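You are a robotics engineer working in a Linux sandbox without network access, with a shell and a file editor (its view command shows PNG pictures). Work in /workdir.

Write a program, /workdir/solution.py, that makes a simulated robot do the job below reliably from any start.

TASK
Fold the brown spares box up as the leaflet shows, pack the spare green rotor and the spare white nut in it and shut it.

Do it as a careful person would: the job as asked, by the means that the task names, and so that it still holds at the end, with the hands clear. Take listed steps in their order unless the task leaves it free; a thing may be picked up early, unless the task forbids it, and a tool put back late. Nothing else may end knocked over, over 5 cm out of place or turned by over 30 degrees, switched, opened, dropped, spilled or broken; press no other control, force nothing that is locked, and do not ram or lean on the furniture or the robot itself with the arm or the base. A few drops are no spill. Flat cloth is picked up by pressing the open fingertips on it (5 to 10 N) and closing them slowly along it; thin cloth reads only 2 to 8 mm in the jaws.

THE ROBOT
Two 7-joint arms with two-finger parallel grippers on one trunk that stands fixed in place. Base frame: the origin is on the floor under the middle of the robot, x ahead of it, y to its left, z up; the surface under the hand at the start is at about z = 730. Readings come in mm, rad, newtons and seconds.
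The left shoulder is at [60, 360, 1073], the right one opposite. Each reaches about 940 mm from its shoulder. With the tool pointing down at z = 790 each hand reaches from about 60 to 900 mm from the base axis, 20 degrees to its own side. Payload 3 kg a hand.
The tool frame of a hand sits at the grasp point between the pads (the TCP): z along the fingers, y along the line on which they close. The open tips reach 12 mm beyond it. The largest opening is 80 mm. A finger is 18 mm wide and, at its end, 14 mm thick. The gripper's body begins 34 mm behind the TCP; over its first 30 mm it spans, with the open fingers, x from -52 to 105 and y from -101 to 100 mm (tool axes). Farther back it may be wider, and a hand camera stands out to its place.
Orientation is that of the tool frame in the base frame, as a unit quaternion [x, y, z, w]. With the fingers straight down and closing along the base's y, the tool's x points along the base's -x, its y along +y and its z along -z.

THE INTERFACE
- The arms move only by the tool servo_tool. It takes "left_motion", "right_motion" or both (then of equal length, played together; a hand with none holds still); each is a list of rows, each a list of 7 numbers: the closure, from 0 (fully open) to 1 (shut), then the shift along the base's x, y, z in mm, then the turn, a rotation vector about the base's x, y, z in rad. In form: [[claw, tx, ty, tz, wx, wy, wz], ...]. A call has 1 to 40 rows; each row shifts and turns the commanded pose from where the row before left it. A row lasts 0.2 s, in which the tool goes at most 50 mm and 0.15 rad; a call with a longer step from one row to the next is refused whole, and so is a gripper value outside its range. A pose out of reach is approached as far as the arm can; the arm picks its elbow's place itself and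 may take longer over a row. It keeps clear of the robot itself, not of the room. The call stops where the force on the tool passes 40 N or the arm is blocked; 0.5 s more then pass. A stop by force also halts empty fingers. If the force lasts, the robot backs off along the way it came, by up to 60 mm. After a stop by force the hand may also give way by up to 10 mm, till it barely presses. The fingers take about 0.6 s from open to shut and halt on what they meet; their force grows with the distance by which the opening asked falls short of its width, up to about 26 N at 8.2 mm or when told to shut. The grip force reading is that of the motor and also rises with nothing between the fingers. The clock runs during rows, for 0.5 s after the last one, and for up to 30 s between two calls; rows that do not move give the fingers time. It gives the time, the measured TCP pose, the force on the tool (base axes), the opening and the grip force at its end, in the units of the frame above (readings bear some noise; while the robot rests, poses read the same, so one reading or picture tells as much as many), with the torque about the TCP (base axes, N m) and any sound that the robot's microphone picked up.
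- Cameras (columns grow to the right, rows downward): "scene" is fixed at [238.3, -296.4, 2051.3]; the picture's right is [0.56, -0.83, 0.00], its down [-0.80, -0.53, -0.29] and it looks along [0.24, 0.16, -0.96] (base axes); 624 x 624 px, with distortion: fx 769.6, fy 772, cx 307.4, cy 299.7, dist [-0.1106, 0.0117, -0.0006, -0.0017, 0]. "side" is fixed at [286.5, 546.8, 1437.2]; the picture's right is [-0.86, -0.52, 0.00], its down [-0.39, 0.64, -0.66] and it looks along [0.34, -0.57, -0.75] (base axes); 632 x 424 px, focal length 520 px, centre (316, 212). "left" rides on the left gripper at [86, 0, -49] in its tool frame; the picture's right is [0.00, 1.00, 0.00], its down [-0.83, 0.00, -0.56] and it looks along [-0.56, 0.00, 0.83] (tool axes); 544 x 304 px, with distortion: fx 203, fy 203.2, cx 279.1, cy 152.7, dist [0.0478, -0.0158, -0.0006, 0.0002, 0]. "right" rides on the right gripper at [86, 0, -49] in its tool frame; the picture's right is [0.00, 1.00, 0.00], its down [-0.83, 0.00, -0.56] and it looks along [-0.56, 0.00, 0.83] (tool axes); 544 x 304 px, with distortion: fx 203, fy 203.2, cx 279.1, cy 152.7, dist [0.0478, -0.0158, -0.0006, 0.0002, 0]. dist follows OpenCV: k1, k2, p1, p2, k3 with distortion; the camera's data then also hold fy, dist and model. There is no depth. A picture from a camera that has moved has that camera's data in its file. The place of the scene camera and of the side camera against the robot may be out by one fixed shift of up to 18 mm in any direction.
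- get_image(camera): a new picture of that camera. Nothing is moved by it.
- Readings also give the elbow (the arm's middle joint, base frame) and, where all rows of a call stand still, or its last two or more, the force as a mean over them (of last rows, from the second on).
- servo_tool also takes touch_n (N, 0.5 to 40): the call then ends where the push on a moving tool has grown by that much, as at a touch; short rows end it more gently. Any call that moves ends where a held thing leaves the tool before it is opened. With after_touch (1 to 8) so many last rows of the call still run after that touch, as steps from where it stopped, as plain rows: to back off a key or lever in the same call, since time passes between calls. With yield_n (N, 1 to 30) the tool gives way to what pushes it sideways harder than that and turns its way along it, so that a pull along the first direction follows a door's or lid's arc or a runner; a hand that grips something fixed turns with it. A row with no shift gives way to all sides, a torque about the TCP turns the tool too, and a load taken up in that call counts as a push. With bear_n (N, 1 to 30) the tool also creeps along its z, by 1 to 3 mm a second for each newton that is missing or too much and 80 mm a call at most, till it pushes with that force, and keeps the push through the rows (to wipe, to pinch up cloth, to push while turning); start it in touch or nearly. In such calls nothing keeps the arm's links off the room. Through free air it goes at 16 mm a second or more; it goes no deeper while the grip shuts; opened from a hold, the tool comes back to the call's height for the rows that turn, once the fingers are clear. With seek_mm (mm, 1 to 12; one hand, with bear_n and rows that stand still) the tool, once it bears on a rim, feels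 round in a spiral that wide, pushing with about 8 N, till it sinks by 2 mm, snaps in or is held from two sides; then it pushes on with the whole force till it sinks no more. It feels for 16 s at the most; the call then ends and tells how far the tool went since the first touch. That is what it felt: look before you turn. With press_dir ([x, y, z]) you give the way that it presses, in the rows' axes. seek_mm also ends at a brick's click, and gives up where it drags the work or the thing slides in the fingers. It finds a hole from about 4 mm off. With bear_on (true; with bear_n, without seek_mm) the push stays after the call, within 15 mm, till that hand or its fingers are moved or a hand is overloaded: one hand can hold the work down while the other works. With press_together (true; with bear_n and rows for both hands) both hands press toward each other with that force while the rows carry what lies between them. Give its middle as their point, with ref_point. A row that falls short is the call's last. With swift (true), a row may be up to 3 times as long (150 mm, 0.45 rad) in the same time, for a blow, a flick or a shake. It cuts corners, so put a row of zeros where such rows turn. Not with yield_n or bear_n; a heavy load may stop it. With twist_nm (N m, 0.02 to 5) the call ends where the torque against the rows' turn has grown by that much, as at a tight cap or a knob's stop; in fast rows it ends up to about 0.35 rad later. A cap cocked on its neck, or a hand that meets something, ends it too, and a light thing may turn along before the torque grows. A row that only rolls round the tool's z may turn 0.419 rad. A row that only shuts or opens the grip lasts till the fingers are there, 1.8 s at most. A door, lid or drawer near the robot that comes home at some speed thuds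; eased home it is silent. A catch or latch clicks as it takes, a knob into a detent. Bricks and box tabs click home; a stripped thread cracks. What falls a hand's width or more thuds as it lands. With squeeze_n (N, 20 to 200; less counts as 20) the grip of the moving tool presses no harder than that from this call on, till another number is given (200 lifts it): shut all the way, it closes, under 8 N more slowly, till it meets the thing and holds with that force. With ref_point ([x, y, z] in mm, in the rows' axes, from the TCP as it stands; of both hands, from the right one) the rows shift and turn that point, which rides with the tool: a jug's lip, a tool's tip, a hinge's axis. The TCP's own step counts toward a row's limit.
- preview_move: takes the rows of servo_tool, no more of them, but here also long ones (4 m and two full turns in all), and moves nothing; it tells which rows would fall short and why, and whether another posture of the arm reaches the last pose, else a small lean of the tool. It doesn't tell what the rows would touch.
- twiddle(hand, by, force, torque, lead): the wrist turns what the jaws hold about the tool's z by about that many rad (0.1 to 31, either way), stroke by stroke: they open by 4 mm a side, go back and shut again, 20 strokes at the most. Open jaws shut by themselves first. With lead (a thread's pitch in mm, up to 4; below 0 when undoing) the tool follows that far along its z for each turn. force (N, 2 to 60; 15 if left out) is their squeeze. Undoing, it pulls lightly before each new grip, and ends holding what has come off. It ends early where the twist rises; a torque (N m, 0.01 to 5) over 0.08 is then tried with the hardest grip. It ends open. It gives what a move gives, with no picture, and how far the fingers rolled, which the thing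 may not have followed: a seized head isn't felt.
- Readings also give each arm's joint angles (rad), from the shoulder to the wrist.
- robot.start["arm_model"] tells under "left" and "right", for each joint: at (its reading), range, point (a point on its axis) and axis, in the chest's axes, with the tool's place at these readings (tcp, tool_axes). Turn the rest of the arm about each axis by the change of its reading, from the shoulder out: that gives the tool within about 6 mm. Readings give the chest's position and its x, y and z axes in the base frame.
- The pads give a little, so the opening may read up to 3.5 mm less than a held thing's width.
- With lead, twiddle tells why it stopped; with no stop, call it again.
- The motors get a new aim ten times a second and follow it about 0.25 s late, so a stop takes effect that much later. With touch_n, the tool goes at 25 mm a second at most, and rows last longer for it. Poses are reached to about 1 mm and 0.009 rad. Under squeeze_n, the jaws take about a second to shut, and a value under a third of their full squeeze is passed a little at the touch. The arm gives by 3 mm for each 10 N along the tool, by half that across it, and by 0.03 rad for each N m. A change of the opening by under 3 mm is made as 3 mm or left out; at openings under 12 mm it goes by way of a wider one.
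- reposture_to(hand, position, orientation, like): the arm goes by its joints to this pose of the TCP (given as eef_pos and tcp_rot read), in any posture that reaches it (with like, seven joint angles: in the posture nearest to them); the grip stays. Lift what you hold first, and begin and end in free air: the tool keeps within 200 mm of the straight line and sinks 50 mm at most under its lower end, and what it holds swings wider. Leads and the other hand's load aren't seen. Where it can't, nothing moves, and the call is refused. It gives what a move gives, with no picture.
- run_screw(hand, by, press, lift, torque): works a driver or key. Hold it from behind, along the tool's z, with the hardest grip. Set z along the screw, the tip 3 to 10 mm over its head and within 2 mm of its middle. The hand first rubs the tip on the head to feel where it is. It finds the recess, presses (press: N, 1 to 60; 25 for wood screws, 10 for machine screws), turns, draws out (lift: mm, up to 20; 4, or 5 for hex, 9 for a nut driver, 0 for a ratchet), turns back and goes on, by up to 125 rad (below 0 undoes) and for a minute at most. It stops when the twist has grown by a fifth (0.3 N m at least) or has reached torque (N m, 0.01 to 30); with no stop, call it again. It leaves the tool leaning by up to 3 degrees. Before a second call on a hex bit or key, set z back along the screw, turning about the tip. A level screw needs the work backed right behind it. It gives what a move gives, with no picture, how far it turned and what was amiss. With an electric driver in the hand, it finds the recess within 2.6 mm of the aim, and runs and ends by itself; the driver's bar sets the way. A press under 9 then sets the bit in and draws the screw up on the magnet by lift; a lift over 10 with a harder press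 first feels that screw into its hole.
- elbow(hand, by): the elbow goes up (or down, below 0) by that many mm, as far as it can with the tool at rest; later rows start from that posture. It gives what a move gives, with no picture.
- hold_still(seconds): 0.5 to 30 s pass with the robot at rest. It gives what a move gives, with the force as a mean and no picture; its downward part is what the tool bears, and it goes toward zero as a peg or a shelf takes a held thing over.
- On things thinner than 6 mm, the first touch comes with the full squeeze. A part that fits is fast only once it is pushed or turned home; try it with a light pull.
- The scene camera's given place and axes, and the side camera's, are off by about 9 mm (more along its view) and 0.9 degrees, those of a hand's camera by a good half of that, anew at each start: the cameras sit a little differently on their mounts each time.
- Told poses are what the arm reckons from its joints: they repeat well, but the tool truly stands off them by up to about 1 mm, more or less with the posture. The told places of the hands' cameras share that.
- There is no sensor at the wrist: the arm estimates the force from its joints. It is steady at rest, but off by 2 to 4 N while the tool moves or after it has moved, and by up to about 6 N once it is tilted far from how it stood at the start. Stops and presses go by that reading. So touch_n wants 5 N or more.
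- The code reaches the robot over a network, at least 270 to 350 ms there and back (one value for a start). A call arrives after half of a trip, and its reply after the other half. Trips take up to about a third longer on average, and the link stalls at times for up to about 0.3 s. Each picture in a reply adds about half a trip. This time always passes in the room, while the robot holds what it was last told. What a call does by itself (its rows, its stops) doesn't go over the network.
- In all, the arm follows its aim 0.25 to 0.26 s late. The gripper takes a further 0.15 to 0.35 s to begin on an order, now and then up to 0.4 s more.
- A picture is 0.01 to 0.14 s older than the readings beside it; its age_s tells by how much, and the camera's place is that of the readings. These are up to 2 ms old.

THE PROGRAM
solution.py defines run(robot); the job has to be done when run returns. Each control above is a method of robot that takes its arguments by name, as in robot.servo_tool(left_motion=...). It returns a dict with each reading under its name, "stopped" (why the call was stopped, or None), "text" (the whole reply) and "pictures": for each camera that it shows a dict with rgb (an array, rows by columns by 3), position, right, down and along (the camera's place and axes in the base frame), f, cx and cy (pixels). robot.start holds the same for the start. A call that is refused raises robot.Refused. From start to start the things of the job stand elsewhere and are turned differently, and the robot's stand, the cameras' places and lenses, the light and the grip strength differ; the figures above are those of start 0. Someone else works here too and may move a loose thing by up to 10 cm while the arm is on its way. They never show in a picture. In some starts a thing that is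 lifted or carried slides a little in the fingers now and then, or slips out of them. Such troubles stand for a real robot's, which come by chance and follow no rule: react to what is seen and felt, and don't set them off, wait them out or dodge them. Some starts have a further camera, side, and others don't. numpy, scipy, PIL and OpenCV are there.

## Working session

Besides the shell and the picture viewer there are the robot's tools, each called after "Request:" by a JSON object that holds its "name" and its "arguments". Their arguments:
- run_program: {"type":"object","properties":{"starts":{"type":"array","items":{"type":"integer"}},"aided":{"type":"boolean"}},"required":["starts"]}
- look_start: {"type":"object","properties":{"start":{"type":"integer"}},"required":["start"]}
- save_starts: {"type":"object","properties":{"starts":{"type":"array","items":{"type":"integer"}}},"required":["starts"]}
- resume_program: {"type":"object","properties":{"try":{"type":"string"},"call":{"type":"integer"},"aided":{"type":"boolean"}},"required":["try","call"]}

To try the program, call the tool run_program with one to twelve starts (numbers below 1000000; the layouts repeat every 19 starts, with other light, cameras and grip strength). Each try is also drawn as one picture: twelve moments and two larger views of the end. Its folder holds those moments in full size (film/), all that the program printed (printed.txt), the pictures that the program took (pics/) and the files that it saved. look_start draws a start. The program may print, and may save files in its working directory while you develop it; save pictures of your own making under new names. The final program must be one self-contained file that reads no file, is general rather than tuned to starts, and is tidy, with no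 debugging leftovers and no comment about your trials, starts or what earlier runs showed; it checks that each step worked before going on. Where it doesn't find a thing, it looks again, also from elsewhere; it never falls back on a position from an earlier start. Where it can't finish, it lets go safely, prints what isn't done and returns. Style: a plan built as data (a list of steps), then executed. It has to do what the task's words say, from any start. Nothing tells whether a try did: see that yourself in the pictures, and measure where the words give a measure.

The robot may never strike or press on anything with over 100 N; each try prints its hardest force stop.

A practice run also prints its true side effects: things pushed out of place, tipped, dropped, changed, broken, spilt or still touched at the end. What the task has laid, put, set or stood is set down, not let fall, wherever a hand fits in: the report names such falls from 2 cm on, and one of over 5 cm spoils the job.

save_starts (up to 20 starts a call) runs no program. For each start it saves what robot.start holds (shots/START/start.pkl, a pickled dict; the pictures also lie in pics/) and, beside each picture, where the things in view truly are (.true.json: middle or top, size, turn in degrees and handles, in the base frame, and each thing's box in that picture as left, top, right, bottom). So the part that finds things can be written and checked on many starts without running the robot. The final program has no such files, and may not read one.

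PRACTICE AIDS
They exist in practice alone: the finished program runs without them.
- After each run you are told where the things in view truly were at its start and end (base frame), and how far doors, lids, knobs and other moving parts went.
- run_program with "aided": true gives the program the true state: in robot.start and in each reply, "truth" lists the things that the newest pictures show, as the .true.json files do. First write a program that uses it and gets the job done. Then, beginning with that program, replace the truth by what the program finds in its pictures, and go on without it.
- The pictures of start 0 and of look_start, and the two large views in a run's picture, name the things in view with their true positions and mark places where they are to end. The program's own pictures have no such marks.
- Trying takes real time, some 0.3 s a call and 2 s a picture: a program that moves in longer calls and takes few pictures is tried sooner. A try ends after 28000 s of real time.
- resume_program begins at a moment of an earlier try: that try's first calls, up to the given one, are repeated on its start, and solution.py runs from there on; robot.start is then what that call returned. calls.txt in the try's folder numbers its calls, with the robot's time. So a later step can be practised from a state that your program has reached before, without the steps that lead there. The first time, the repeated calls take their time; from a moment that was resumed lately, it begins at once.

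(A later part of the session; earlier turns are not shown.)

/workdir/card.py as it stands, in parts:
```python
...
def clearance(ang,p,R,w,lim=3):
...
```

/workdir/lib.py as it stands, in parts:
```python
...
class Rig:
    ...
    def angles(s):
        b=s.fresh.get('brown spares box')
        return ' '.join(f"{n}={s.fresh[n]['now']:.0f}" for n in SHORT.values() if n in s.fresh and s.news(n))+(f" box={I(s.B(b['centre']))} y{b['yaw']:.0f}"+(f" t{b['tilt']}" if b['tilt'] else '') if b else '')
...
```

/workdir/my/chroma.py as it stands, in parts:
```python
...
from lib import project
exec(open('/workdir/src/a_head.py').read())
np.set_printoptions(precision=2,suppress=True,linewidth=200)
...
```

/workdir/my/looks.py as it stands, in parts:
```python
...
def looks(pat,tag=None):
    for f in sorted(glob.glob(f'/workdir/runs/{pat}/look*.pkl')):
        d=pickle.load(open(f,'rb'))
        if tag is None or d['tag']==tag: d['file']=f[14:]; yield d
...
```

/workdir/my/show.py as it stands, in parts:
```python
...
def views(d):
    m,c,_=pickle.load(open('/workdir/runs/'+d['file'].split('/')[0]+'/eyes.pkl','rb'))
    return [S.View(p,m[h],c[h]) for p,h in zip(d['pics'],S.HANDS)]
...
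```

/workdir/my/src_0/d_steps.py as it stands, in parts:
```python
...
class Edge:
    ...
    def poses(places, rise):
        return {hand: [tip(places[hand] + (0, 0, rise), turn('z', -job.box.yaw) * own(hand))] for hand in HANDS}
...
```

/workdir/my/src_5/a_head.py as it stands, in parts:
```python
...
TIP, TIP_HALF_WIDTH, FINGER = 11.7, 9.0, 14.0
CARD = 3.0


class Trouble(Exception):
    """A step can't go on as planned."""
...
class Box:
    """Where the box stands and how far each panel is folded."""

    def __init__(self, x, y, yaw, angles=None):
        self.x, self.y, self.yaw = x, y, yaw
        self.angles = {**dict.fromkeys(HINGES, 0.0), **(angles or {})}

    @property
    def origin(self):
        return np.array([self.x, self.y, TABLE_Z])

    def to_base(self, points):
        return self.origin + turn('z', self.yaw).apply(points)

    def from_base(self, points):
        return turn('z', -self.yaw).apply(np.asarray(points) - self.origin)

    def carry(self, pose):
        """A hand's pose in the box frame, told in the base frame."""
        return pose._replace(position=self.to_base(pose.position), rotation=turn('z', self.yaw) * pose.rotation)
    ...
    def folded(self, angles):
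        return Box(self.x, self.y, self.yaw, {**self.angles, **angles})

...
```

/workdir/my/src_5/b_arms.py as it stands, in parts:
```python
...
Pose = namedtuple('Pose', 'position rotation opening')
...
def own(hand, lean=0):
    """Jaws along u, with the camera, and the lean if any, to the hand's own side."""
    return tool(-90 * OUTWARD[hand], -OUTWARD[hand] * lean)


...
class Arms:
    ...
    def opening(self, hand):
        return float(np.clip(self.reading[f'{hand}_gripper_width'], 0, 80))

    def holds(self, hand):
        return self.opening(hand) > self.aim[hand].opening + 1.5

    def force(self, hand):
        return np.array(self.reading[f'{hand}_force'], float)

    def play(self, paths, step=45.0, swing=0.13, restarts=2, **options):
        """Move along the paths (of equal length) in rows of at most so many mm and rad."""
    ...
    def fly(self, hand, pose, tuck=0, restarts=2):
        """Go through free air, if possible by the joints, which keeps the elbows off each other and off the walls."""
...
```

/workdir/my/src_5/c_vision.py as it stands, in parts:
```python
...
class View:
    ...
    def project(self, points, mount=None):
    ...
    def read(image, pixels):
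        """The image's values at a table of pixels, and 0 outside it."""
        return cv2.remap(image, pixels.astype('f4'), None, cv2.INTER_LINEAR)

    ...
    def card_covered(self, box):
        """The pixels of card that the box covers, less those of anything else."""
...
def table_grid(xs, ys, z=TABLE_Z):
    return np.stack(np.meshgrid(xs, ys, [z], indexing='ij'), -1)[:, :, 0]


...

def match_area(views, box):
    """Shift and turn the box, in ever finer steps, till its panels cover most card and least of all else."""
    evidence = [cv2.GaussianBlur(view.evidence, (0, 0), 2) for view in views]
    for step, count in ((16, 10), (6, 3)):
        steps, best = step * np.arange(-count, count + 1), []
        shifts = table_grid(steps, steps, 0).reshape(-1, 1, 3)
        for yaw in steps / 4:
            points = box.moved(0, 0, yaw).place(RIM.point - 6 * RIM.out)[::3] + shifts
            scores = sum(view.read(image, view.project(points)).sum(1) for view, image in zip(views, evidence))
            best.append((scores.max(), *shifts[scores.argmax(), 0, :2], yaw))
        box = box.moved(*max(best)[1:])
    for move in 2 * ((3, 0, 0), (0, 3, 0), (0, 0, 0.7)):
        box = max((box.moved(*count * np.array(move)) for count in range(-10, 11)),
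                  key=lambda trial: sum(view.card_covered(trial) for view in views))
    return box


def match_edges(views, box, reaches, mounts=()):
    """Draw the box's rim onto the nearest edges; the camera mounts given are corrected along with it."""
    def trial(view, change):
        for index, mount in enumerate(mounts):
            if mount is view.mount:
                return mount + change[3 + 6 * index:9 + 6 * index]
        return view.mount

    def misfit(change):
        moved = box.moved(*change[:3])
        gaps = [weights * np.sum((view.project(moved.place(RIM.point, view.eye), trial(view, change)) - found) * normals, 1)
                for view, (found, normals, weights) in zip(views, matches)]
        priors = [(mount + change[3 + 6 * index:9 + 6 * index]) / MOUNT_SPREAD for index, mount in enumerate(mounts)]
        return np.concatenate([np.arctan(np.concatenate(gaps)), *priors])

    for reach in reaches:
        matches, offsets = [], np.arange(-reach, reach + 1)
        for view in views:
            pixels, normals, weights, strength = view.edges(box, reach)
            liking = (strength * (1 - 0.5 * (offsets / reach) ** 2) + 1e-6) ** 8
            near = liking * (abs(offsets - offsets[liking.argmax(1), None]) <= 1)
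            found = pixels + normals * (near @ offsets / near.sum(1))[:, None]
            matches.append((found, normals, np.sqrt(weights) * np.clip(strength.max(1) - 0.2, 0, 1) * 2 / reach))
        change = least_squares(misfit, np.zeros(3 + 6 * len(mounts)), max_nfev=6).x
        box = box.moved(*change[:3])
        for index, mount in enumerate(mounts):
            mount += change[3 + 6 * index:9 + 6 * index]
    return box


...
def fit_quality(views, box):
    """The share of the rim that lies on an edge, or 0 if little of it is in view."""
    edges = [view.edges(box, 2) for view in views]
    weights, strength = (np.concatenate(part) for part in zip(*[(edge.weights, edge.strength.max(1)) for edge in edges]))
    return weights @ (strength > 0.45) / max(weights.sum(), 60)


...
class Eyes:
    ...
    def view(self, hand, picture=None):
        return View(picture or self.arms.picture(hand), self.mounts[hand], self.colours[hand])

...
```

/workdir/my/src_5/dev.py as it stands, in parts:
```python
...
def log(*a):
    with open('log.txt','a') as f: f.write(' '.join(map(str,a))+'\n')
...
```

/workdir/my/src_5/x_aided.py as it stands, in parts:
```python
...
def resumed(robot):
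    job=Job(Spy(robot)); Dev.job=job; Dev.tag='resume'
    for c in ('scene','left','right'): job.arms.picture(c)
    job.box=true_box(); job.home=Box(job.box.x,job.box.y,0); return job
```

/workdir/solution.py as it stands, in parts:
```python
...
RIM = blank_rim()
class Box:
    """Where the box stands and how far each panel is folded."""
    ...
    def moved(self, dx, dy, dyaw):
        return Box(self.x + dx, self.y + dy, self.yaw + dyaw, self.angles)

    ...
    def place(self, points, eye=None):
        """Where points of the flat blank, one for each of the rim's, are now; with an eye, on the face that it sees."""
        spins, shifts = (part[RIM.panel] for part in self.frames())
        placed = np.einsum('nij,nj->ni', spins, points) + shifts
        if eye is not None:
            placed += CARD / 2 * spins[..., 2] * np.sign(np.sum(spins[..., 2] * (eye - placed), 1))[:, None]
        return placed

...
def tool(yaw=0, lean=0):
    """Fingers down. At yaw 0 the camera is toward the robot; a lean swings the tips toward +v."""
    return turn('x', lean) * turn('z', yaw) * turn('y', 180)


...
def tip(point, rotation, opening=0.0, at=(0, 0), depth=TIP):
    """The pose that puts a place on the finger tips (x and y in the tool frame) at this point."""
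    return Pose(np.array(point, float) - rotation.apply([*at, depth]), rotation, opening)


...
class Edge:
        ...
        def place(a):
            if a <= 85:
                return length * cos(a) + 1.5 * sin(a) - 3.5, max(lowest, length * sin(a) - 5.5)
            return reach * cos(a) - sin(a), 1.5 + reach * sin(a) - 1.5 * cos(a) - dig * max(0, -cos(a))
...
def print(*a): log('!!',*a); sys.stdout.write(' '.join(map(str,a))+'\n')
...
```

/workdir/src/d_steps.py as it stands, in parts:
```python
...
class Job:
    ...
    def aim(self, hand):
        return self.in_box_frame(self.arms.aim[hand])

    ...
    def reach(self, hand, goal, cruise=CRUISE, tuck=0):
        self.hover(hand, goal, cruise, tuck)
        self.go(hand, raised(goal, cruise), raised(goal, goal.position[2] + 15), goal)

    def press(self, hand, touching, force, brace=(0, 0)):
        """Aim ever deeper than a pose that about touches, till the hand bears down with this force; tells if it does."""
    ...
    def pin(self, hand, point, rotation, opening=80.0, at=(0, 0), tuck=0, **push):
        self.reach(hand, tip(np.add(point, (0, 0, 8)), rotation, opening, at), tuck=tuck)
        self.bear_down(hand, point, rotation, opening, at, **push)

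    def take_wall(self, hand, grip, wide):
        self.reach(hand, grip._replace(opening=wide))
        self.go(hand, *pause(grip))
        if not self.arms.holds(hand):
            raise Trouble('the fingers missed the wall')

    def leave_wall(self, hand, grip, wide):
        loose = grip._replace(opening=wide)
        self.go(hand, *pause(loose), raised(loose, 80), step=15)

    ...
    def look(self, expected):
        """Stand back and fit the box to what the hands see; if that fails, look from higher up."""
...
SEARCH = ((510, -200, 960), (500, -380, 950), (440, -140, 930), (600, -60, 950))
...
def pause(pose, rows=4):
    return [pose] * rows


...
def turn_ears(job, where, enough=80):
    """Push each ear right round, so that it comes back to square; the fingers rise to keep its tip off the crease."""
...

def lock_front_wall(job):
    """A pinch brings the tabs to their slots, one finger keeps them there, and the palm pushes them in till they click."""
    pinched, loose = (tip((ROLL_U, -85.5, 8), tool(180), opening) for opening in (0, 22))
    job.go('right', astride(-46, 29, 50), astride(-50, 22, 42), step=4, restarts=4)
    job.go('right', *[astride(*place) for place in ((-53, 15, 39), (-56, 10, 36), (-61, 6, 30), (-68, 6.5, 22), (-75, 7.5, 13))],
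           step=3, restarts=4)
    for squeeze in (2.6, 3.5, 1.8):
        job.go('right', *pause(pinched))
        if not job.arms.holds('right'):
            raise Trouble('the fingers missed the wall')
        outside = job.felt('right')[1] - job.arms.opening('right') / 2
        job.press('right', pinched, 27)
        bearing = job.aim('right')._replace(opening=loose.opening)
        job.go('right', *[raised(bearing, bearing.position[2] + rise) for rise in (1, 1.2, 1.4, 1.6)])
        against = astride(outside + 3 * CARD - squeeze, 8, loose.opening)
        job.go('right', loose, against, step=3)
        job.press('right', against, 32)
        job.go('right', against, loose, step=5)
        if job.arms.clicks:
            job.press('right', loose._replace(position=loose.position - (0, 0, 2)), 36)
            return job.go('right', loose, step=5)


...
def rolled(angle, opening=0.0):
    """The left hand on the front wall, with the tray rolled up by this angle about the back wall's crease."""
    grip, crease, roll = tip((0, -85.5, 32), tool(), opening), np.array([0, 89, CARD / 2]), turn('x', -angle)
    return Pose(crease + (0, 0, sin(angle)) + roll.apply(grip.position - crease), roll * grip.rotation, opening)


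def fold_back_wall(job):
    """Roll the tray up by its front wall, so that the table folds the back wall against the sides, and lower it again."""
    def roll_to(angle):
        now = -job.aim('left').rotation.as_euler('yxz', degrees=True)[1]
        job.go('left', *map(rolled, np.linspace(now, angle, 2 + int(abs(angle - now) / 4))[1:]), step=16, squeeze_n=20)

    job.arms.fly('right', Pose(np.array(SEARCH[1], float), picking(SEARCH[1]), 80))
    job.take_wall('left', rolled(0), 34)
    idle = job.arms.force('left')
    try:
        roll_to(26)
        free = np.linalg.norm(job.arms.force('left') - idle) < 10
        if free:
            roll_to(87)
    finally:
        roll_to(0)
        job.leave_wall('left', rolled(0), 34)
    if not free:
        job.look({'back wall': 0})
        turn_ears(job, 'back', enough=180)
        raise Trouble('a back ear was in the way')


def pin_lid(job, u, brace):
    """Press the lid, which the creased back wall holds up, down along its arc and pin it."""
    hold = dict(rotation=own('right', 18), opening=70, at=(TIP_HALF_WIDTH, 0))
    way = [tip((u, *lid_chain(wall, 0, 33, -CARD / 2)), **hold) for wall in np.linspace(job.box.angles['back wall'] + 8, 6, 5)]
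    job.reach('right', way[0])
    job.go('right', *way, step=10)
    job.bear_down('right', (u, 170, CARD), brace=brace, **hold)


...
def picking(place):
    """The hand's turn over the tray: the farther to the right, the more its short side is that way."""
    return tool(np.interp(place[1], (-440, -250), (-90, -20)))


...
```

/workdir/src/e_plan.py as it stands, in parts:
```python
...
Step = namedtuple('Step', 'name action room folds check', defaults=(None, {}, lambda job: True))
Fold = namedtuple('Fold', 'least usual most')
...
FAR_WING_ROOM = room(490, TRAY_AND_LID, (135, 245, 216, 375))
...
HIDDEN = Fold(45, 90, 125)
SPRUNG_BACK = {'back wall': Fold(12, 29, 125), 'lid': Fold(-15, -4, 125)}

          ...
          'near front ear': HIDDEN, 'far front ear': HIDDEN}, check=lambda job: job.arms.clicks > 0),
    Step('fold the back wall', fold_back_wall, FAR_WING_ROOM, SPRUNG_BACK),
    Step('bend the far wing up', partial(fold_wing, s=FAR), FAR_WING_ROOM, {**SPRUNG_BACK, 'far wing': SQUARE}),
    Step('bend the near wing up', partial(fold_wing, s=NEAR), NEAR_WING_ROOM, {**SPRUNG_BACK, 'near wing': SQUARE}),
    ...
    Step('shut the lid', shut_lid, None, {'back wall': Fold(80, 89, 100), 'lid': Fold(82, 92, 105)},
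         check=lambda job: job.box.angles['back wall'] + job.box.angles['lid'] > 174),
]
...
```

View /workdir/my/a.png

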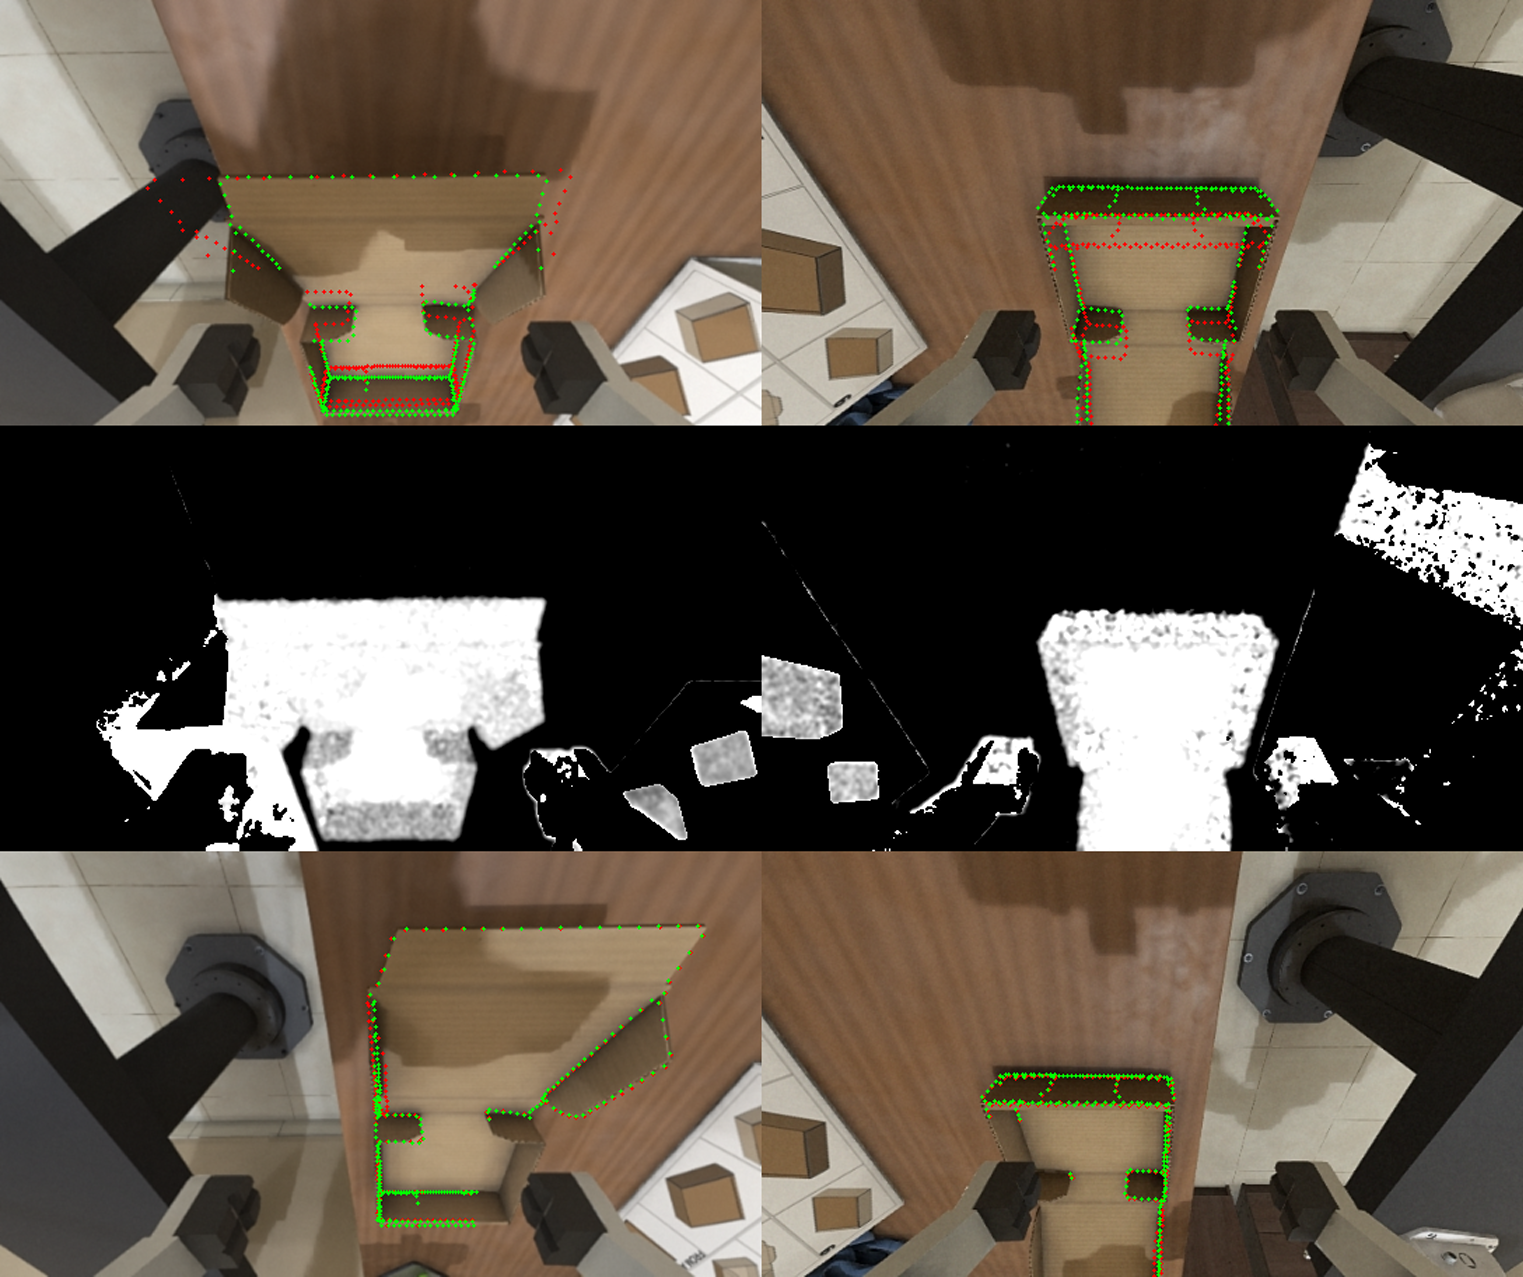

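```bash
cd /workdir; nproc; python3 - <<'E'
import re
p='src/c_vision.py'; s=open(p).read()
old=s[s.index('def match_area'):s.index('def match_edges')]
new='''def match_area(views, guess):
    """Shift and turn the box, in ever finer steps, till its panels cover most card and least of all else."""
    def covered(trial):
        return sum(view.card_covered(trial) for view in views)

    box, evidence = guess, [cv2.GaussianBlur(view.evidence, (0, 0), 2) for view in views]
    for step, count in ((16, 10), (6, 3)):
        steps, best = step * np.arange(-count, count + 1), []
        shifts = table_grid(steps, steps, 0).reshape(-1, 1, 3)
        for yaw in steps / 4:
            points = box.moved(0, 0, yaw).place(RIM.point - 6 * RIM.out)[::3] + shifts
            scores = sum(view.read(image, view.project(points)).sum(1) for view, image in zip(views, evidence))
            best.append((scores.max(), *shifts[scores.argmax(), 0, :2], yaw))
        box = max(box, box.moved(*max(best)[1:]), key=covered)
    for move in 2 * ((3, 0, 0), (0, 3, 0), (0, 0, 0.7)):
        box = max((box.moved(*count * np.array(move)) for count in range(-10, 11)), key=covered)
    return box


'''
new=new.replace('def match_area(views, guess)','def match_area(views, box)').replace('box, evidence = guess, [','evidence = [')
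open(p,'w').write(s.replace(old,new))
E
cp solution.py my/old_sol.py; ./B
cat > my/refit.py <<'E'
# refit saved looks with the current and the old build: refit.py pattern...
import sys; sys.path[:0]=['/workdir','/workdir/my']
import os; os.environ['OMP_NUM_THREADS']='1'; os.environ['OPENBLAS_NUM_THREADS']='1'
from show import *
from multiprocessing import Pool
cv2.setNumThreads(0)
def one(d):
    V=views(d); g=S.Box(*d['guess']); b=S._fit(V,g,d['expected']); t=d['true']
    def err(x,y,w,a): return np.hypot(x-t[0],y-t[1]),abs(w-t[2]),max([abs(a[n]-t[3][n]) for n in d['expected'] if n in t[3] and n not in('wall top','inner wall')]+[0])
    return d['file'],d['tag'],err(b.x,b.y,b.yaw,b.angles),err(*d['fit']),S.fit_quality(V,b)
if __name__=='__main__':
    D=[d for p in sys.argv[1:] for d in looks(p) if 'fit' in d and d['true']]
    R=Pool().map(one,D,chunksize=1)
    for f,tag,n,o,q in R:
        if n[0]>3.5 or o[0]>3.5 or n[2]>o[2]+6 or o[2]>n[2]+6: print(f,tag,'new',np.round(n,1),'old',np.round(o,1),round(q,2))
    print(len(R),'mean new',np.round(np.mean([r[2] for r in R],0),2),'old',np.round(np.mean([r[3] for r in R],0),2))
E
time python3 my/refit.py '126*' '114*' '111*'
```

```text
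2
126_start64/look11.pkl bend the near wing up new [0.9 0.  4.1] old [30.9  1.2 32.9] 0.97
199 mean new [1.01 0.15 5.07] old [1.16 0.16 5.19]
real	6m8.949s
user	10m40.382s
sys	0m2.075s
```

```bash
cd /workdir; python3 - <<'E'
import pickle,numpy as np
for s in (61,62,63,64):
    f=open(f'runs/126_start{s}/data.pkl','rb'); last=None; o=[]; on=False
    while 1:
        try: r,a,w=pickle.load(f)
        except EOFError: break
        T={t['name']:t for t in r.get('truth') or []}
        t=T.get('brown spares box wall top')
        if t:
            v=t['now']
            if v>88: on=True
            if on and (last is None or abs(v-last)>0.5): o.append(f"{r['t']:.0f}:{w[:9]}={v}"); last=v
    print(s,' '.join(o))
E
```

```text
61 399:press=88.9 447:roll_to=87.9 452:roll_to=85.5 455:leave_wal=84.3 541:leave_wal=82.9
62 351:press=88.5 354:lock_fron=87.5 357:press=89.6 407:roll_to=88.7 410:leave_wal=87.5 495:leave_wal=86.3
63 323:lock_fron=88.4 325:lock_fron=79.4 326:lock_fron=73.0 328:lock_fron=71.6 330:press=80.1 332:press=80.7 333:lock_fron=90.8 341:lock_fron=89.4 344:press=90.0 382:take_wall=89.3 397:leave_wal=88.1 481:leave_wal=87.1
64 323:press=88.7 364:roll_to=87.2 403:roll_to=86.2 408:roll_to=84.1 411:leave_wal=83.0
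```

```bash
cd /workdir; python3 - <<'E'
import solution as S, card, numpy as np
A={k:90 for k in ('LS','RS','LF','RF','LB','RB','FW','WT','IW')}; A.update(BW=27,LID=0,LW=0,RW=0,FL=0)
for u,rot in ((50,S.tool(180)),(0,S.tool()),(-25,S.tool()),(-50,S.tool())):
    p=S.tip((u,-85.5,5),rot,22); print(u,{k:round(v) for k,v in card.clearance(A,p.position,rot.as_matrix(),22,12).items()})
E
grep -n "cube\|cam\|body" card.py | head
```

```text
50 {'cam-RS': 3, 'tip-RF': 9, 'fing-RF': 9, 'body-RF': 1, 'cam-RF': 5, 'tip-FW': 6, 'fing-FW': 6, 'body-FW': 0, 'cam-FW': 4, 'fing-WT': 6, 'body-WT': 0, 'cam-WT': 4, 'tip-IW': 6, 'fing-IW': 6, 'body-IW': 0, 'cam-IW': 4}
0 {'cam-LS': 3, 'cam-LF': 5, 'tip-FW': 6, 'fing-FW': 6, 'body-FW': 0, 'cam-FW': 4, 'fing-WT': 6, 'body-WT': 0, 'cam-WT': 4, 'tip-IW': 6, 'fing-IW': 6, 'body-IW': 0, 'cam-IW': 4}
-25 {'cam-LS': 3, 'tip-LF': 9, 'fing-LF': 9, 'body-LF': 5, 'cam-LF': 5, 'tip-FW': 6, 'fing-FW': 6, 'body-FW': 0, 'cam-FW': 4, 'fing-WT': 6, 'body-WT': 0, 'cam-WT': 4, 'tip-IW': 6, 'fing-IW': 6, 'body-IW': 0, 'cam-IW': 4}
-50 {'cam-LS': 3, 'tip-LF': 9, 'fing-LF': 9, 'body-LF': 1, 'cam-LF': 5, 'tip-FW': 6, 'fing-FW': 6, 'body-FW': 0, 'cam-FW': 4, 'fing-WT': 6, 'body-WT': 0, 'cam-WT': 4, 'tip-IW': 6, 'fing-IW': 6, 'body-IW': 0, 'cam-IW': 4}
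40:    B=hand_boxes(w); names=['tip','tip','fing','fing','body','body','cube','cam','wrist']; out={}
```

```bash
cd /workdir; python3 - <<'E'
p='src/d_steps.py'; s=open(p).read()
s=s.replace('''def lock_front_wall(job):
''','''def seat_front_wall(job, hand, loose):
    """With the fingers loose on both sides of the wall, the palm presses its top square."""
    job.press(hand, loose._replace(position=loose.position - (0, 0, 2)), 36)
    job.go(hand, loose, step=5)


def lock_front_wall(job):
''')
s=s.replace('''            job.press('right', loose._replace(position=loose.position - (0, 0, 2)), 36)
            return job.go('right', loose, step=5)
''','''            return seat_front_wall(job, 'right', loose)
''')
old=s[s.index('def fold_back_wall'):s.index('def pin_lid')]
new='''def fold_back_wall(job):
    """Roll the tray up by its front wall, so that the table folds the back wall against the sides, and lower it."""
    def roll_to(angle):
        now = -job.aim('left').rotation.as_euler('yxz', degrees=True)[1]
        job.go('left', *map(rolled, np.linspace(now, angle, 2 + int(abs(angle - now) / 4))[1:]), step=16, squeeze_n=20)

    job.arms.fly('right', Pose(np.array(SEARCH[1], float), picking(SEARCH[1]), 80))
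    job.take_wall('left', rolled(0), 34)
    idle = job.arms.force('left')
    try:
        roll_to(26)
        free = np.linalg.norm(job.arms.force('left') - idle) < 10
        if free:
            roll_to(87)
    finally:
        roll_to(0 if job.arms.holds('left') else 20)
    loose = tip((0, -85.5, 8), tool(), 22)
    job.go('left', *pause(rolled(0, loose.opening)), loose, step=8)
    seat_front_wall(job, 'left', loose)
    if not free:
        job.look({'back wall': 0})
        turn_ears(job, 'back', enough=180)
        raise Trouble('a back ear was in the way')


'''
s=s.replace(old,new); open(p,'w').write(s)
p='src/e_plan.py'; s=open(p).read()
s=s.replace("{'back wall': Fold(12, 29, 125), 'lid': Fold(-15, -4, 125)}","{'back wall': Fold(12, 28, 125), 'lid': Fold(-15, -2, 125)}"); open(p,'w').write(s)
E
grep -n "^== fold the back" -B2 runs/126_start62/log.txt | cut -c1-100; my/C 383 126_start62; sed -n 1,400p runs/126_start62/calls.txt | awk '$2>378 && $2<396'
cat > src/t.py <<'E'
def run(robot):
    job=resumed(robot,'126_start62')
    job.box=job.box.folded({'front wall':90,'wall top':90,'inner wall':90,'near side':90,'far side':90,'near front ear':90,'far front ear':90,'near back ear':90,'far back ear':90})
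    job.arms.clicks=2
    go=job.go; n=[0]
    def slipping(hand,*poses,**k):
        if k.get('squeeze_n') and len(poses)>10 and not n[0]:
            n[0]=1
            go(hand,*poses[:-2],**k); log('== let go')
            go(hand,*pause(poses[-3]._replace(opening=70)))
            go(hand,*pause(poses[-3]))
            raise Trouble('slip test')
        go(hand,*poses,**k)
    job.go=slipping
    play(job,5,7)
E
./B t
```

```text
153-[372] stand_back  L 16,300,192 e 0,0,0 F 0,-2,1 R 0,-140,192 e 0,0,0 F 1,0,-2 w78.0 |
154->> at 494,19 y0.1 err 0.3,-1.0,0.1 FW=86(89) WT=100(90) IW=87(90) LS=91(89) RS=90(89) LF=87(90) 
155:== fold the back wall
157 373.0 s get_image
158 386.6 s reposture_to
159 390.7 s reposture_to
160 393.2 s servo_tool
161 395.3 s servo_tool
```

Request:
{"name": "resume_program", "arguments": {"try": "126_start62", "call": 157, "aided": true}}

```text
start 62: the program ran to its end; ended at 472 s after 44 calls; force stops 0; side effects: none; picture: runs/127_start62/film.png
truly, at the start (base frame, mm): brown spares box middle [422.0, -3.0, 731.0], turned -21.0 degrees; spare green rotor middle [434.0, -360.0, 746.0], turned 50.0 degrees; brown spares box inside top [423.0, -2.0, 733.0], turned -21.0 degrees; spare white nut middle [461.0, -452.0, 743.0], turned 20.0 degrees; grey tray middle [440.0, -393.0, 735.0], turned 20.0 degrees; brown spares box right back ear middle [575.0, 58.0, 731.0], turned to 0.0 degrees (shut 90.0, open 0.0); brown spares box right side middle [534.0, -47.0, 731.0], turned to 0.0 degrees (shut 90.0, open 0.0); spares box leaflet middle [800.0, -20.0, 863.0], turned -82.0 degrees; brown spares box back wall middle [463.0, 102.0, 731.0], turned to -0.0 degrees (shut 90.0, open 0.0); brown spares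 box right lid wing middle [607.0, 165.0, 731.0], turned to 0.0 degrees (shut 90.0, open 0.0); brown spares box right front ear middle [492.0, -154.0, 731.0], turned to -0.0 degrees (shut 90.0, open 0.0); brown spares box lid middle [503.0, 203.0, 731.0], turned to 0.0 degrees (shut 90.0, open 0.0); brown spares box inner wall middle [361.0, -159.0, 731.0], turned to 0.0 degrees (shut 90.0, open 0.0); brown spares box wall top middle [371.0, -134.0, 731.0], turned to -0.0 degrees (shut 90.0, open 0.0); brown spares box front wall middle [381.0, -109.0, 731.0], turned to -0.0 degrees (shut 90.0, open 0.0); brown spares box left back ear middle [351.0, 146.0, 731.0], turned to 0.0 degrees (shut 90.0, open 0.0)
truly, at the end (base frame, mm): brown spares box middle [494.0, 40.0, 731.0], turned 0.0 degrees; spare green rotor middle [434.0, -360.0, 746.0], turned 50.0 degrees; brown spares box inside top [494.0, 42.0, 733.0], turned 0.0 degrees; spare white nut middle [461.0, -452.0, 743.0], turned 20.0 degrees; brown spares box lid flap middle [492.0, 346.0, 823.0], turned to 0.0 degrees (shut 90.0, open 0.0); brown spares box wall top middle [494.0, -46.0, 780.0], turned to 88.2 degrees (shut 90.0, open 0.0); brown spares box lid middle [493.0, 251.0, 783.0], turned to -0.4 degrees (shut 90.0, open 0.0); brown spares box right lid wing middle [584.0, 247.0, 801.0], turned to 91.6 degrees (shut 90.0, open 0.0); brown spares box front wall middle [494.0, -49.0, 756.0], turned to 89.4 degrees (shut 90.0, open 0.0); brown spares box inner wall middle [494.0, -42.0, 756.0], turned to 90.9 degrees (shut 90.0, open 0.0); brown spares box left front ear middle [426.0, -46.0, 756.0], turned to 89.6 degrees (shut 90.0, open 0.0); brown spares box right front ear middle [562.0, -46.0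, 756.0], turned to 89.6 degrees (shut 90.0, open 0.0); brown spares box left lid wing middle [382.0, 253.0, 784.0], turned to 0.3 degrees (shut 90.0, open 0.0); brown spares box left side middle [397.0, 40.0, 756.0], turned to 89.2 degrees (shut 90.0, open 0.0); brown spares box right side middle [590.0, 40.0, 756.0], turned to 89.2 degrees (shut 90.0, open 0.0); brown spares box back wall middle [493.0, 151.0, 741.0], turned to 23.1 degrees (shut 90.0, open 0.0)
truly, parts that move: brown spares box right back ear turns from 90 (shut) to 0 (open) degrees: 0 at the start, -78.5 to 168 on the way, 86.9 at the end; brown spares box right side turns from 90 (shut) to 0 (open) degrees: 0 at the start, 0 to 161 on the way, 89.2 at the end; brown spares box back wall turns from 90 (shut) to 0 (open) degrees: -0 at the start, -0.2 to 74 on the way, 23.1 at the end; brown spares box right lid wing turns from 90 (shut) to 0 (open) degrees: 0 at the start, 0 to 172 on the way, 91.6 at the end; brown spares box right front ear turns from 90 (shut) to 0 (open) degrees: -0 at the start, -78.6 to 166.3 on the way, 89.6 at the end; brown spares box lid turns from 90 (shut) to 0 (open) degrees: 0 at the start, -1 to 10 on the way, -0.4 at the end; brown spares box inner wall turns from 90 (shut) to 0 (open) degrees: 0 at the start, -1.3 to 110.3 on the way, 90.9 at the end; brown spares box wall top turns from 90 (shut) to 0 (open) degrees: -0 at the start, -0.7 to 89.7 on the way, 88.2 at the end
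While trying to fold the back wall: slip test
```

```bash
cd /workdir; C=170 my/G 127 "^== fold the back" 1,28 | sed -E 's/ [LR]:(cube|cam|body)-[A-Z]+-?[0-9]+//g'
```

```text
== fold the back wall
[386] slipping  L 0,-85,44 e 0,0,0 F 0,-1,-1 w33.6 | FW=89 WT=90 IW=90 RS=89 RF=90 RB=87 LS=89 LF=90 LB=88
[388] slipping  L 0,-85,44 e 0,0,0 F 0,-1,0 w9.1 | IW=91
[390] slipping  L 0,-49,117 e 0,0,1 F 1,-1,1 w9.4 | BW=13 LID=10 box=0,13 y0 t23
[394] slipping  L 0,98,182 e 0,0,1 F 0,1,0 w9.4 | BW=74 LID=2 box=-1,78 y0 t76 L:wrist-LID-28 L:wrist-FL-30
== let go
[396] slipping  L 0,98,182 e 0,0,1 F -1,1,-3 w69.6 | BW=25 LID=-0 box=-2,20 y-0
[400] slipping  L 0,98,182 e 0,0,1 F -1,1,-3 | box=-2,20 y-0
[404] slipping  L 0,-60,102 e 0,0,1 F 0,-1,-2 | box=-2,20 y-0
!! While trying to fold the back wall: slip test
>> at 493,39 y-0.2 err 0.7,-0.8,0.3 BW=21(25) LID=4(-0) q0.96 clicks 2
== bend the far wing up
[425] slipping  R -15,164,56 e 0,0,0 F 0,-1,0 w71.0 |
[426] slipping  R -15,175,25 e 0,1,0 F 0,-1,1 w71.0 | BW=22 box=-1,5 y-0 t16
[429] slipping  R -14,174,17 e 0,1,10 F -5,-3,18 w71.0 | box=0,8 y-0 t21
[430] slipping  R -14,174,17 e 0,1,12 F -6,-5,24 w71.0 | box=0,8 y-0 t21
[437] slipping  L 126,271,21 e 1,1,0 F 0,-2,0 | box=0,8 y-0 t21
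[439] slipping  L 126,271,17 e 1,1,5 F -5,1,10 | box=0,8 y-0 t21
[440] slipping  L 153,271,16 e 0,0,1 F 0,2,0 | box=0,8 y-0 t21
[442] slipping  L 153,271,14 e 0,1,0 F 2,2,1 | box=0,8 y-0 t21
[444] slipping  L 153,271,14 e 0,1,0 F 2,1,0 | box=0,8 y-0 t21
[445] slipping  L 153,271,15 e 0,0,0 F 2,1,0 | box=0,8 y-0 t21
[446] slipping  L 145,270,16 e 1,0,1 F 4,0,0 | RW=2 box=0,8 y-0 t21
[448] slipping  L 145,271,16 e 3,0,1 F 7,0,0 | box=0,8 y0 t21
[450] slipping  L 135,272,39 e 3,2,1 F 7,0,-1 | WT=88 RW=38 box=1,9 y0 t21
[451] slipping  L 155,270,38 e 0,0,0 F 0,-1,-1 | RW=14 box=1,9 y0 t21
[453] slipping  L 153,271,22 e 1,1,0 F 1,-1,0 | box=1,9 y0 t21
[456] slipping  L 88,270,42 e 2,0,1 F 5,-1,-3 | RW=123 box=1,9 y0 t21
```

```bash
cd /workdir; cat > src/t.py <<'E'
def run(robot):
    job=resumed(robot,'126_start62')
    job.box=job.box.folded({'front wall':90,'wall top':90,'inner wall':90,'near side':90,'far side':90,'near front ear':90,'far front ear':90,'near back ear':90,'far back ear':90})
    job.arms.clicks=2
    log('== spoil')
    job.pin('right', (0, -86, 51), own('right', 10), force=15)
    way=[tip(p,own('left')) for p in ((55,55,35),(55,100,35),(62,118,35),(58,100,35),(55,60,35),(55,60,90))]
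    job.reach('left',way[0])
    for p in way[1:]: job.go('left',p,step=10)
    job.look({'far back ear':75})
    job.arms.fly('right', Pose(np.array(SEARCH[1], float), picking(SEARCH[1]), 80))
    job.take_wall('left', rolled(0), 34)
    for a in (8,16,22,26,32,38,26,16,8,0):
        job.go('left',rolled(a),step=16,squeeze_n=20); log('   ',a,job.arms.reading['left_ft_torque'],job.arms.reading['left_finger_force'])
    job.leave_wall('left',rolled(0),34)
E
./B t
```

```text
(no output)
```

Request:
{"name": "resume_program", "arguments": {"try": "126_start62", "call": 157, "aided": true}}

```text
start 62: the program ran to its end; ended at 437 s after 34 calls; force stops 0; side effects: none; picture: runs/128_start62/film.png
truly, at the start (base frame, mm): brown spares box middle [422.0, -3.0, 731.0], turned -21.0 degrees; spare green rotor middle [434.0, -360.0, 746.0], turned 50.0 degrees; brown spares box inside top [423.0, -2.0, 733.0], turned -21.0 degrees; spare white nut middle [461.0, -452.0, 743.0], turned 20.0 degrees; grey tray middle [440.0, -393.0, 735.0], turned 20.0 degrees; brown spares box right back ear middle [575.0, 58.0, 731.0], turned to 0.0 degrees (shut 90.0, open 0.0); brown spares box right side middle [534.0, -47.0, 731.0], turned to 0.0 degrees (shut 90.0, open 0.0); spares box leaflet middle [800.0, -20.0, 863.0], turned -82.0 degrees; brown spares box back wall middle [463.0, 102.0, 731.0], turned to -0.0 degrees (shut 90.0, open 0.0); brown spares box right lid wing middle [607.0, 165.0, 731.0], turned to 0.0 degrees (shut 90.0, open 0.0); brown spares box right front ear middle [492.0, -154.0, 731.0], turned to -0.0 degrees (shut 90.0, open 0.0); brown spares box lid middle [503.0, 203.0, 731.0], turned to 0.0 degrees (shut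 90.0, open 0.0); brown spares box inner wall middle [361.0, -159.0, 731.0], turned to 0.0 degrees (shut 90.0, open 0.0); brown spares box wall top middle [371.0, -134.0, 731.0], turned to -0.0 degrees (shut 90.0, open 0.0); brown spares box front wall middle [381.0, -109.0, 731.0], turned to -0.0 degrees (shut 90.0, open 0.0); brown spares box left back ear middle [351.0, 146.0, 731.0], turned to 0.0 degrees (shut 90.0, open 0.0)
truly, at the end (base frame, mm): brown spares box middle [493.0, 19.0, 732.0], turned 0.0 degrees; spare green rotor middle [434.0, -360.0, 746.0], turned 50.0 degrees; brown spares box inside top [493.0, 21.0, 733.0], turned 0.0 degrees; spare white nut middle [461.0, -452.0, 743.0], turned 20.0 degrees; brown spares box wall top middle [493.0, -67.0, 780.0], turned to 87.3 degrees (shut 90.0, open 0.0); brown spares box inner wall middle [493.0, -63.0, 756.0], turned to 91.8 degrees (shut 90.0, open 0.0); brown spares box front wall middle [493.0, -70.0, 756.0], turned to 89.4 degrees (shut 90.0, open 0.0); brown spares box right front ear middle [561.0, -67.0, 756.0], turned to 89.6 degrees (shut 90.0, open 0.0); brown spares box left front ear middle [426.0, -67.0, 756.0], turned to 89.6 degrees (shut 90.0, open 0.0); brown spares box right side middle [590.0, 19.0, 756.0], turned to 89.1 degrees (shut 90.0, open 0.0); brown spares box left side middle [396.0, 19.0, 756.0], turned to 89.2 degrees (shut 90.0, open 0.0); brown spares box left back ear middle [423.0, 106.0, 756.0], turned to 87.3 degrees (shut 90.0, open 0.0); brown spares box right back ear middle [567.0, 119.0, 756.0], turned to 57.8 degrees (shut 90.0, open 0.0); brown spares box back wall middle [493.0, 132.0, 731.0], turned to -0.0 degrees (shut 90.0, open 0.0); grey tray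 middle [440.0, -393.0, 735.0], turned 20.0 degrees; spares box leaflet middle [800.0, -20.0, 863.0], turned -82.0 degrees
truly, parts that move: brown spares box right back ear turns from 90 (shut) to 0 (open) degrees: 0 at the start, 0 to 87.2 on the way, 57.8 at the end; brown spares box right side turns from 90 (shut) to 0 (open) degrees: 0 at the start, 0 to 89.2 on the way, 89.1 at the end; brown spares box back wall turns from 90 (shut) to 0 (open) degrees: -0 at the start, -0.1 to 5.9 on the way, -0 at the end; brown spares box right lid wing turns from 90 (shut) to 0 (open) degrees: 0 at the start, 0 to 0.1 on the way, 0.1 at the end; brown spares box right front ear turns from 90 (shut) to 0 (open) degrees: -0 at the start, -0 to 90 on the way, 89.6 at the end; brown spares box lid turns from 90 (shut) to 0 (open) degrees: 0 at the start, 0 to 23.8 on the way, 6.1 at the end; brown spares box inner wall turns from 90 (shut) to 0 (open) degrees: 0 at the start, 0 to 91.9 on the way, 91.8 at the end; brown spares box wall top turns from 90 (shut) to 0 (open) degrees: -0 at the start, -0 to 89.7 on the way, 87.3 at the end
```

```bash
cd /workdir; C=170 my/G 128 "^== spoil" 1,45 | sed -E 's/ [LR]:(cube|cam|body|wrist)-[A-Z]+-?[0-9]+//g'
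```

```text
== spoil
[378] reach  R 0,-88,71 e 0,0,0 F -1,0,1 w78.0 | FW=89 WT=90 IW=90 RS=89 RF=90 RB=87 LS=89 LF=90 LB=88
[380] press  R 0,-89,63 e 1,0,6 F -1,-2,16 w78.0 |
[385] reach  L 55,55,46 e 0,0,0 F -1,-2,-1 |
[387] run  L 55,100,47 e 0,0,0 F 0,0,0 | RB=47
[389] run  L 62,118,47 e 0,0,0 F 0,-1,1 | RB=25
[390] run  L 58,100,47 e 0,0,0 F 0,0,2 | RB=44
[392] run  L 55,60,47 e 0,0,1 F -1,0,0 | RB=57
[394] run  L 54,60,102 e -1,0,0 F -3,0,1 |
>> at 494,18 y0.0 err 0.7,-0.8,0.0 RB=55(57) q0.97 clicks 2
[418] reach  L -1,-86,43 e -1,0,0 F -4,-1,1 w34.6 |
[420] take_wall  L -1,-85,44 e -1,0,0 F -4,-1,1 w9.4 | IW=91
[422] run  L 0,-78,69 e 0,0,1 F -1,0,-1 w9.4 | BW=4 LID=3 box=-1,2 y-0 t7
    8 [0.17, -0.2, -0.05] 18.4
[423] run  L 0,-67,91 e 0,0,0 F 1,-1,-2 w9.8 | LID=8 box=-1,7 y-0 t14
    16 [0.23, -0.04, 0.03] 18.4
[424] run  L 0,-57,107 e 0,0,0 F -3,-1,0 w9.8 | BW=6 LID=13 box=-1,12 y-0 t18
    22 [0.64, -0.26, 0.26] 19.1
[425] run  L 0,-49,117 e 0,0,1 F 0,-1,-1 w10.1 | LID=16 box=-1,16 y-0 t21
    26 [0.52, -0.29, 0.19] 20.0
[427] run  L 0,-37,131 e 0,0,1 F -1,-2,-2 w10.8 | LID=20 box=-1,23 y0 t26
    32 [0.6, -0.5, 0.1] 19.0
[429] run  L 0,-23,143 e 0,0,0 F 0,0,1 w11.5 | LID=24 box=-1,31 y-0 t30
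    38 [0.61, -0.26, 0.38] 18.3
[430] run  L 0,-49,117 e 0,0,1 F 0,1,1 w10.1 | LID=16 box=-1,16 y0 t21
    26 [0.24, -0.07, 0.01] 15.2
[431] run  L 0,-67,91 e 0,0,1 F 1,-1,-2 w9.8 | LID=9 box=0,7 y0 t14
    16 [0.21, 0.06, 0.01] 16.0
[433] run  L 0,-77,68 e 0,1,0 F 1,0,1 w9.8 | BW=2 LID=6 box=-1,3 y0 t7
    8 [0.23, 0.09, 0.24] 16.2
[434] run  L 0,-85,44 e 0,0,1 F 0,1,-1 w9.4 | BW=0
    0 [0.04, 0.04, 0.25] 15.5
[437] leave_wall  L 0,-85,80 e 0,1,0 F -2,-1,0 w33.6 | WT=87
```

```bash
cd /workdir; python3 - <<'E'
p='src/d_steps.py'; s=open(p).read()
s=s.replace('''    idle = job.arms.force('left')
    try:
        roll_to(26)
        free = np.linalg.norm(job.arms.force('left') - idle) < 10
        if free:
            roll_to(87)
''','''    try:
        roll_to(40)
        jaws_prised_open = job.arms.opening('left') > DOUBLE_WALL + 0.7
        if not jaws_prised_open:
            roll_to(87)
''').replace('''    if not free:
        job.look({'back wall': 0})''','''    if jaws_prised_open:
        job.look({'back wall': 0, 'lid': 6})''')
open(p,'w').write(s)
p='src/a_head.py'; s=open(p).read()
s=s.replace("CARD = 3.0\n","CARD, DOUBLE_WALL = 3.0, 10.0\n"); open(p,'w').write(s)
p='src/e_plan.py'; s=open(p).read()
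s=s.replace("""    Step('fold the back wall', fold_back_wall, FAR_WING_ROOM, SPRUNG_BACK),
""","""    Step('fold the back wall', fold_back_wall, FAR_WING_ROOM, SPRUNG_BACK, check=lambda job: job.box.lid_slope > 20),
""").replace("check=lambda job: job.box.angles['back wall'] + job.box.angles['lid'] > 174","check=lambda job: job.box.lid_slope > 174"); open(p,'w').write(s)
p='src/a_head.py'; s=open(p).read()
s=s.replace('''    def to_base(self, points):''','''    @property
    def lid_slope(self):
        return self.angles['back wall'] + self.angles['lid']

    def to_base(self, points):'''); open(p,'w').write(s)
E
cat > src/t.py <<'E'
def run(robot):
    job=resumed(robot,'126_start62')
    job.box=job.box.folded({'front wall':90,'wall top':90,'inner wall':90,'near side':90,'far side':90,'near front ear':90,'far front ear':90,'near back ear':90,'far back ear':90})
    job.arms.clicks=2
    log('== spoil')
    job.pin('right', (0, -86, 51), own('right', 10), force=15)
    way=[tip(p,own('left')) for p in ((55,55,35),(55,100,35),(56,103,35),(55,60,35),(55,60,90))]
    job.reach('left',way[0])
    job.go('left',*way[1:],step=10)
    job.look({})
    play(job,5)
E
./B t
```

```text
(no output)
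```

Request:
{"name": "resume_program", "arguments": {"try": "126_start62", "call": 157, "aided": true}}

```text
start 62: the program ran to its end; ended at 965 s after 242 calls; force stops 1, the hardest at 40 N; side effects: none; picture: runs/129_start62/film.png
truly, at the start (base frame, mm): brown spares box middle [422.0, -3.0, 731.0], turned -21.0 degrees; spare green rotor middle [434.0, -360.0, 746.0], turned 50.0 degrees; brown spares box inside top [423.0, -2.0, 733.0], turned -21.0 degrees; spare white nut middle [461.0, -452.0, 743.0], turned 20.0 degrees; grey tray middle [440.0, -393.0, 735.0], turned 20.0 degrees; brown spares box right back ear middle [575.0, 58.0, 731.0], turned to 0.0 degrees (shut 90.0, open 0.0); brown spares box right side middle [534.0, -47.0, 731.0], turned to 0.0 degrees (shut 90.0, open 0.0); spares box leaflet middle [800.0, -20.0, 863.0], turned -82.0 degrees; brown spares box back wall middle [463.0, 102.0, 731.0], turned to -0.0 degrees (shut 90.0, open 0.0); brown spares box right lid wing middle [607.0, 165.0, 731.0], turned to 0.0 degrees (shut 90.0, open 0.0); brown spares box right front ear middle [492.0, -154.0, 731.0], turned to -0.0 degrees (shut 90.0, open 0.0); brown spares box lid middle [503.0, 203.0, 731.0], turned to 0.0 degrees (shut 90.0, open 0.0); brown spares box inner wall middle [361.0, -159.0, 731.0], turned to 0.0 degrees (shut 90.0, open 0.0); brown spares box wall top middle [371.0, -134.0, 731.0], turned to -0.0 degrees (shut 90.0, open 0.0); brown spares box front wall middle [381.0, -109.0, 731.0], turned to -0.0 degrees (shut 90.0, open 0.0); brown spares box left back ear middle [351.0, 146.0, 731.0], turned to 0.0 degrees (shut 90.0, open 0.0)
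truly, at the end (base frame, mm): brown spares box middle [533.0, 20.0, 731.0], turned -1.0 degrees; spare green rotor middle [502.0, 22.0, 745.0], turned 92.0 degrees; brown spares box inside top [533.0, 22.0, 733.0], turned -1.0 degrees; brown spares box wall top middle [532.0, -66.0, 780.0], turned to 89.9 degrees (shut 90.0, open 0.0); brown spares box front wall middle [532.0, -69.0, 756.0], turned to 89.4 degrees (shut 90.0, open 0.0); brown spares box inner wall middle [532.0, -62.0, 756.0], turned to 89.2 degrees (shut 90.0, open 0.0); brown spares box lid flap middle [532.0, -58.0, 755.0], turned to 86.1 degrees (shut 90.0, open 0.0); brown spares box lid middle [533.0, 27.0, 777.0], turned to 93.7 degrees (shut 90.0, open 0.0); brown spares box right lid wing middle [625.0, 23.0, 758.0], turned to 91.1 degrees (shut 90.0, open 0.0); brown spares box left lid wing middle [442.0, 25.0, 758.0], turned to 91.2 degrees (shut 90.0, open 0.0); brown spares box right side middle [630.0, 19.0, 756.0], turned to 89.5 degrees (shut 90.0, open 0.0); brown spares box left side middle [436.0, 21.0, 756.0], turned to 89.5 degrees (shut 90.0, open 0.0); brown spares box back wall middle [534.0, 110.0, 756.0], turned to 88.0 degrees (shut 90.0, open 0.0); brown spares box right back ear middle [604.0, 104.0, 756.0], turned to 91.6 degrees (shut 90.0, open 0.0); spares box leaflet middle [800.0, -20.0, 863.0], turned -82.0 degrees; grey tray middle [440.0, -393.0, 735.0], turned 20.0 degrees
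truly, parts that move: brown spares box right back ear turns from 90 (shut) to 0 (open) degrees: 0 at the start, 0 to 172 on the way, 91.6 at the end; brown spares box right side turns from 90 (shut) to 0 (open) degrees: 0 at the start, 0 to 89.5 on the way, 89.5 at the end; brown spares box back wall turns from 90 (shut) to 0 (open) degrees: -0 at the start, -1.6 to 90.6 on the way, 88 at the end; brown spares box right lid wing turns from 90 (shut) to 0 (open) degrees: 0 at the start, 0 to 172 on the way, 91.1 at the end; brown spares box right front ear turns from 90 (shut) to 0 (open) degrees: -0 at the start, -0 to 90 on the way, 89.6 at the end; brown spares box lid turns from 90 (shut) to 0 (open) degrees: 0 at the start, 0 to 93.7 on the way, 93.7 at the end; brown spares box inner wall turns from 90 (shut) to 0 (open) degrees: 0 at the start, 0 to 91.6 on the way, 89.2 at the end; brown spares box wall top turns from 90 (shut) to 0 (open) degrees: -0 at the start, -0 to 91.3 on the way, 89.9 at the end
While trying to fold the back wall: a back ear was in the way
While trying to bend the flap up: stopped in row 4 (left hand): the force on the tool passed its limit at 40 N (the readings are from after the stop); the commanded pose is now the measured one
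```

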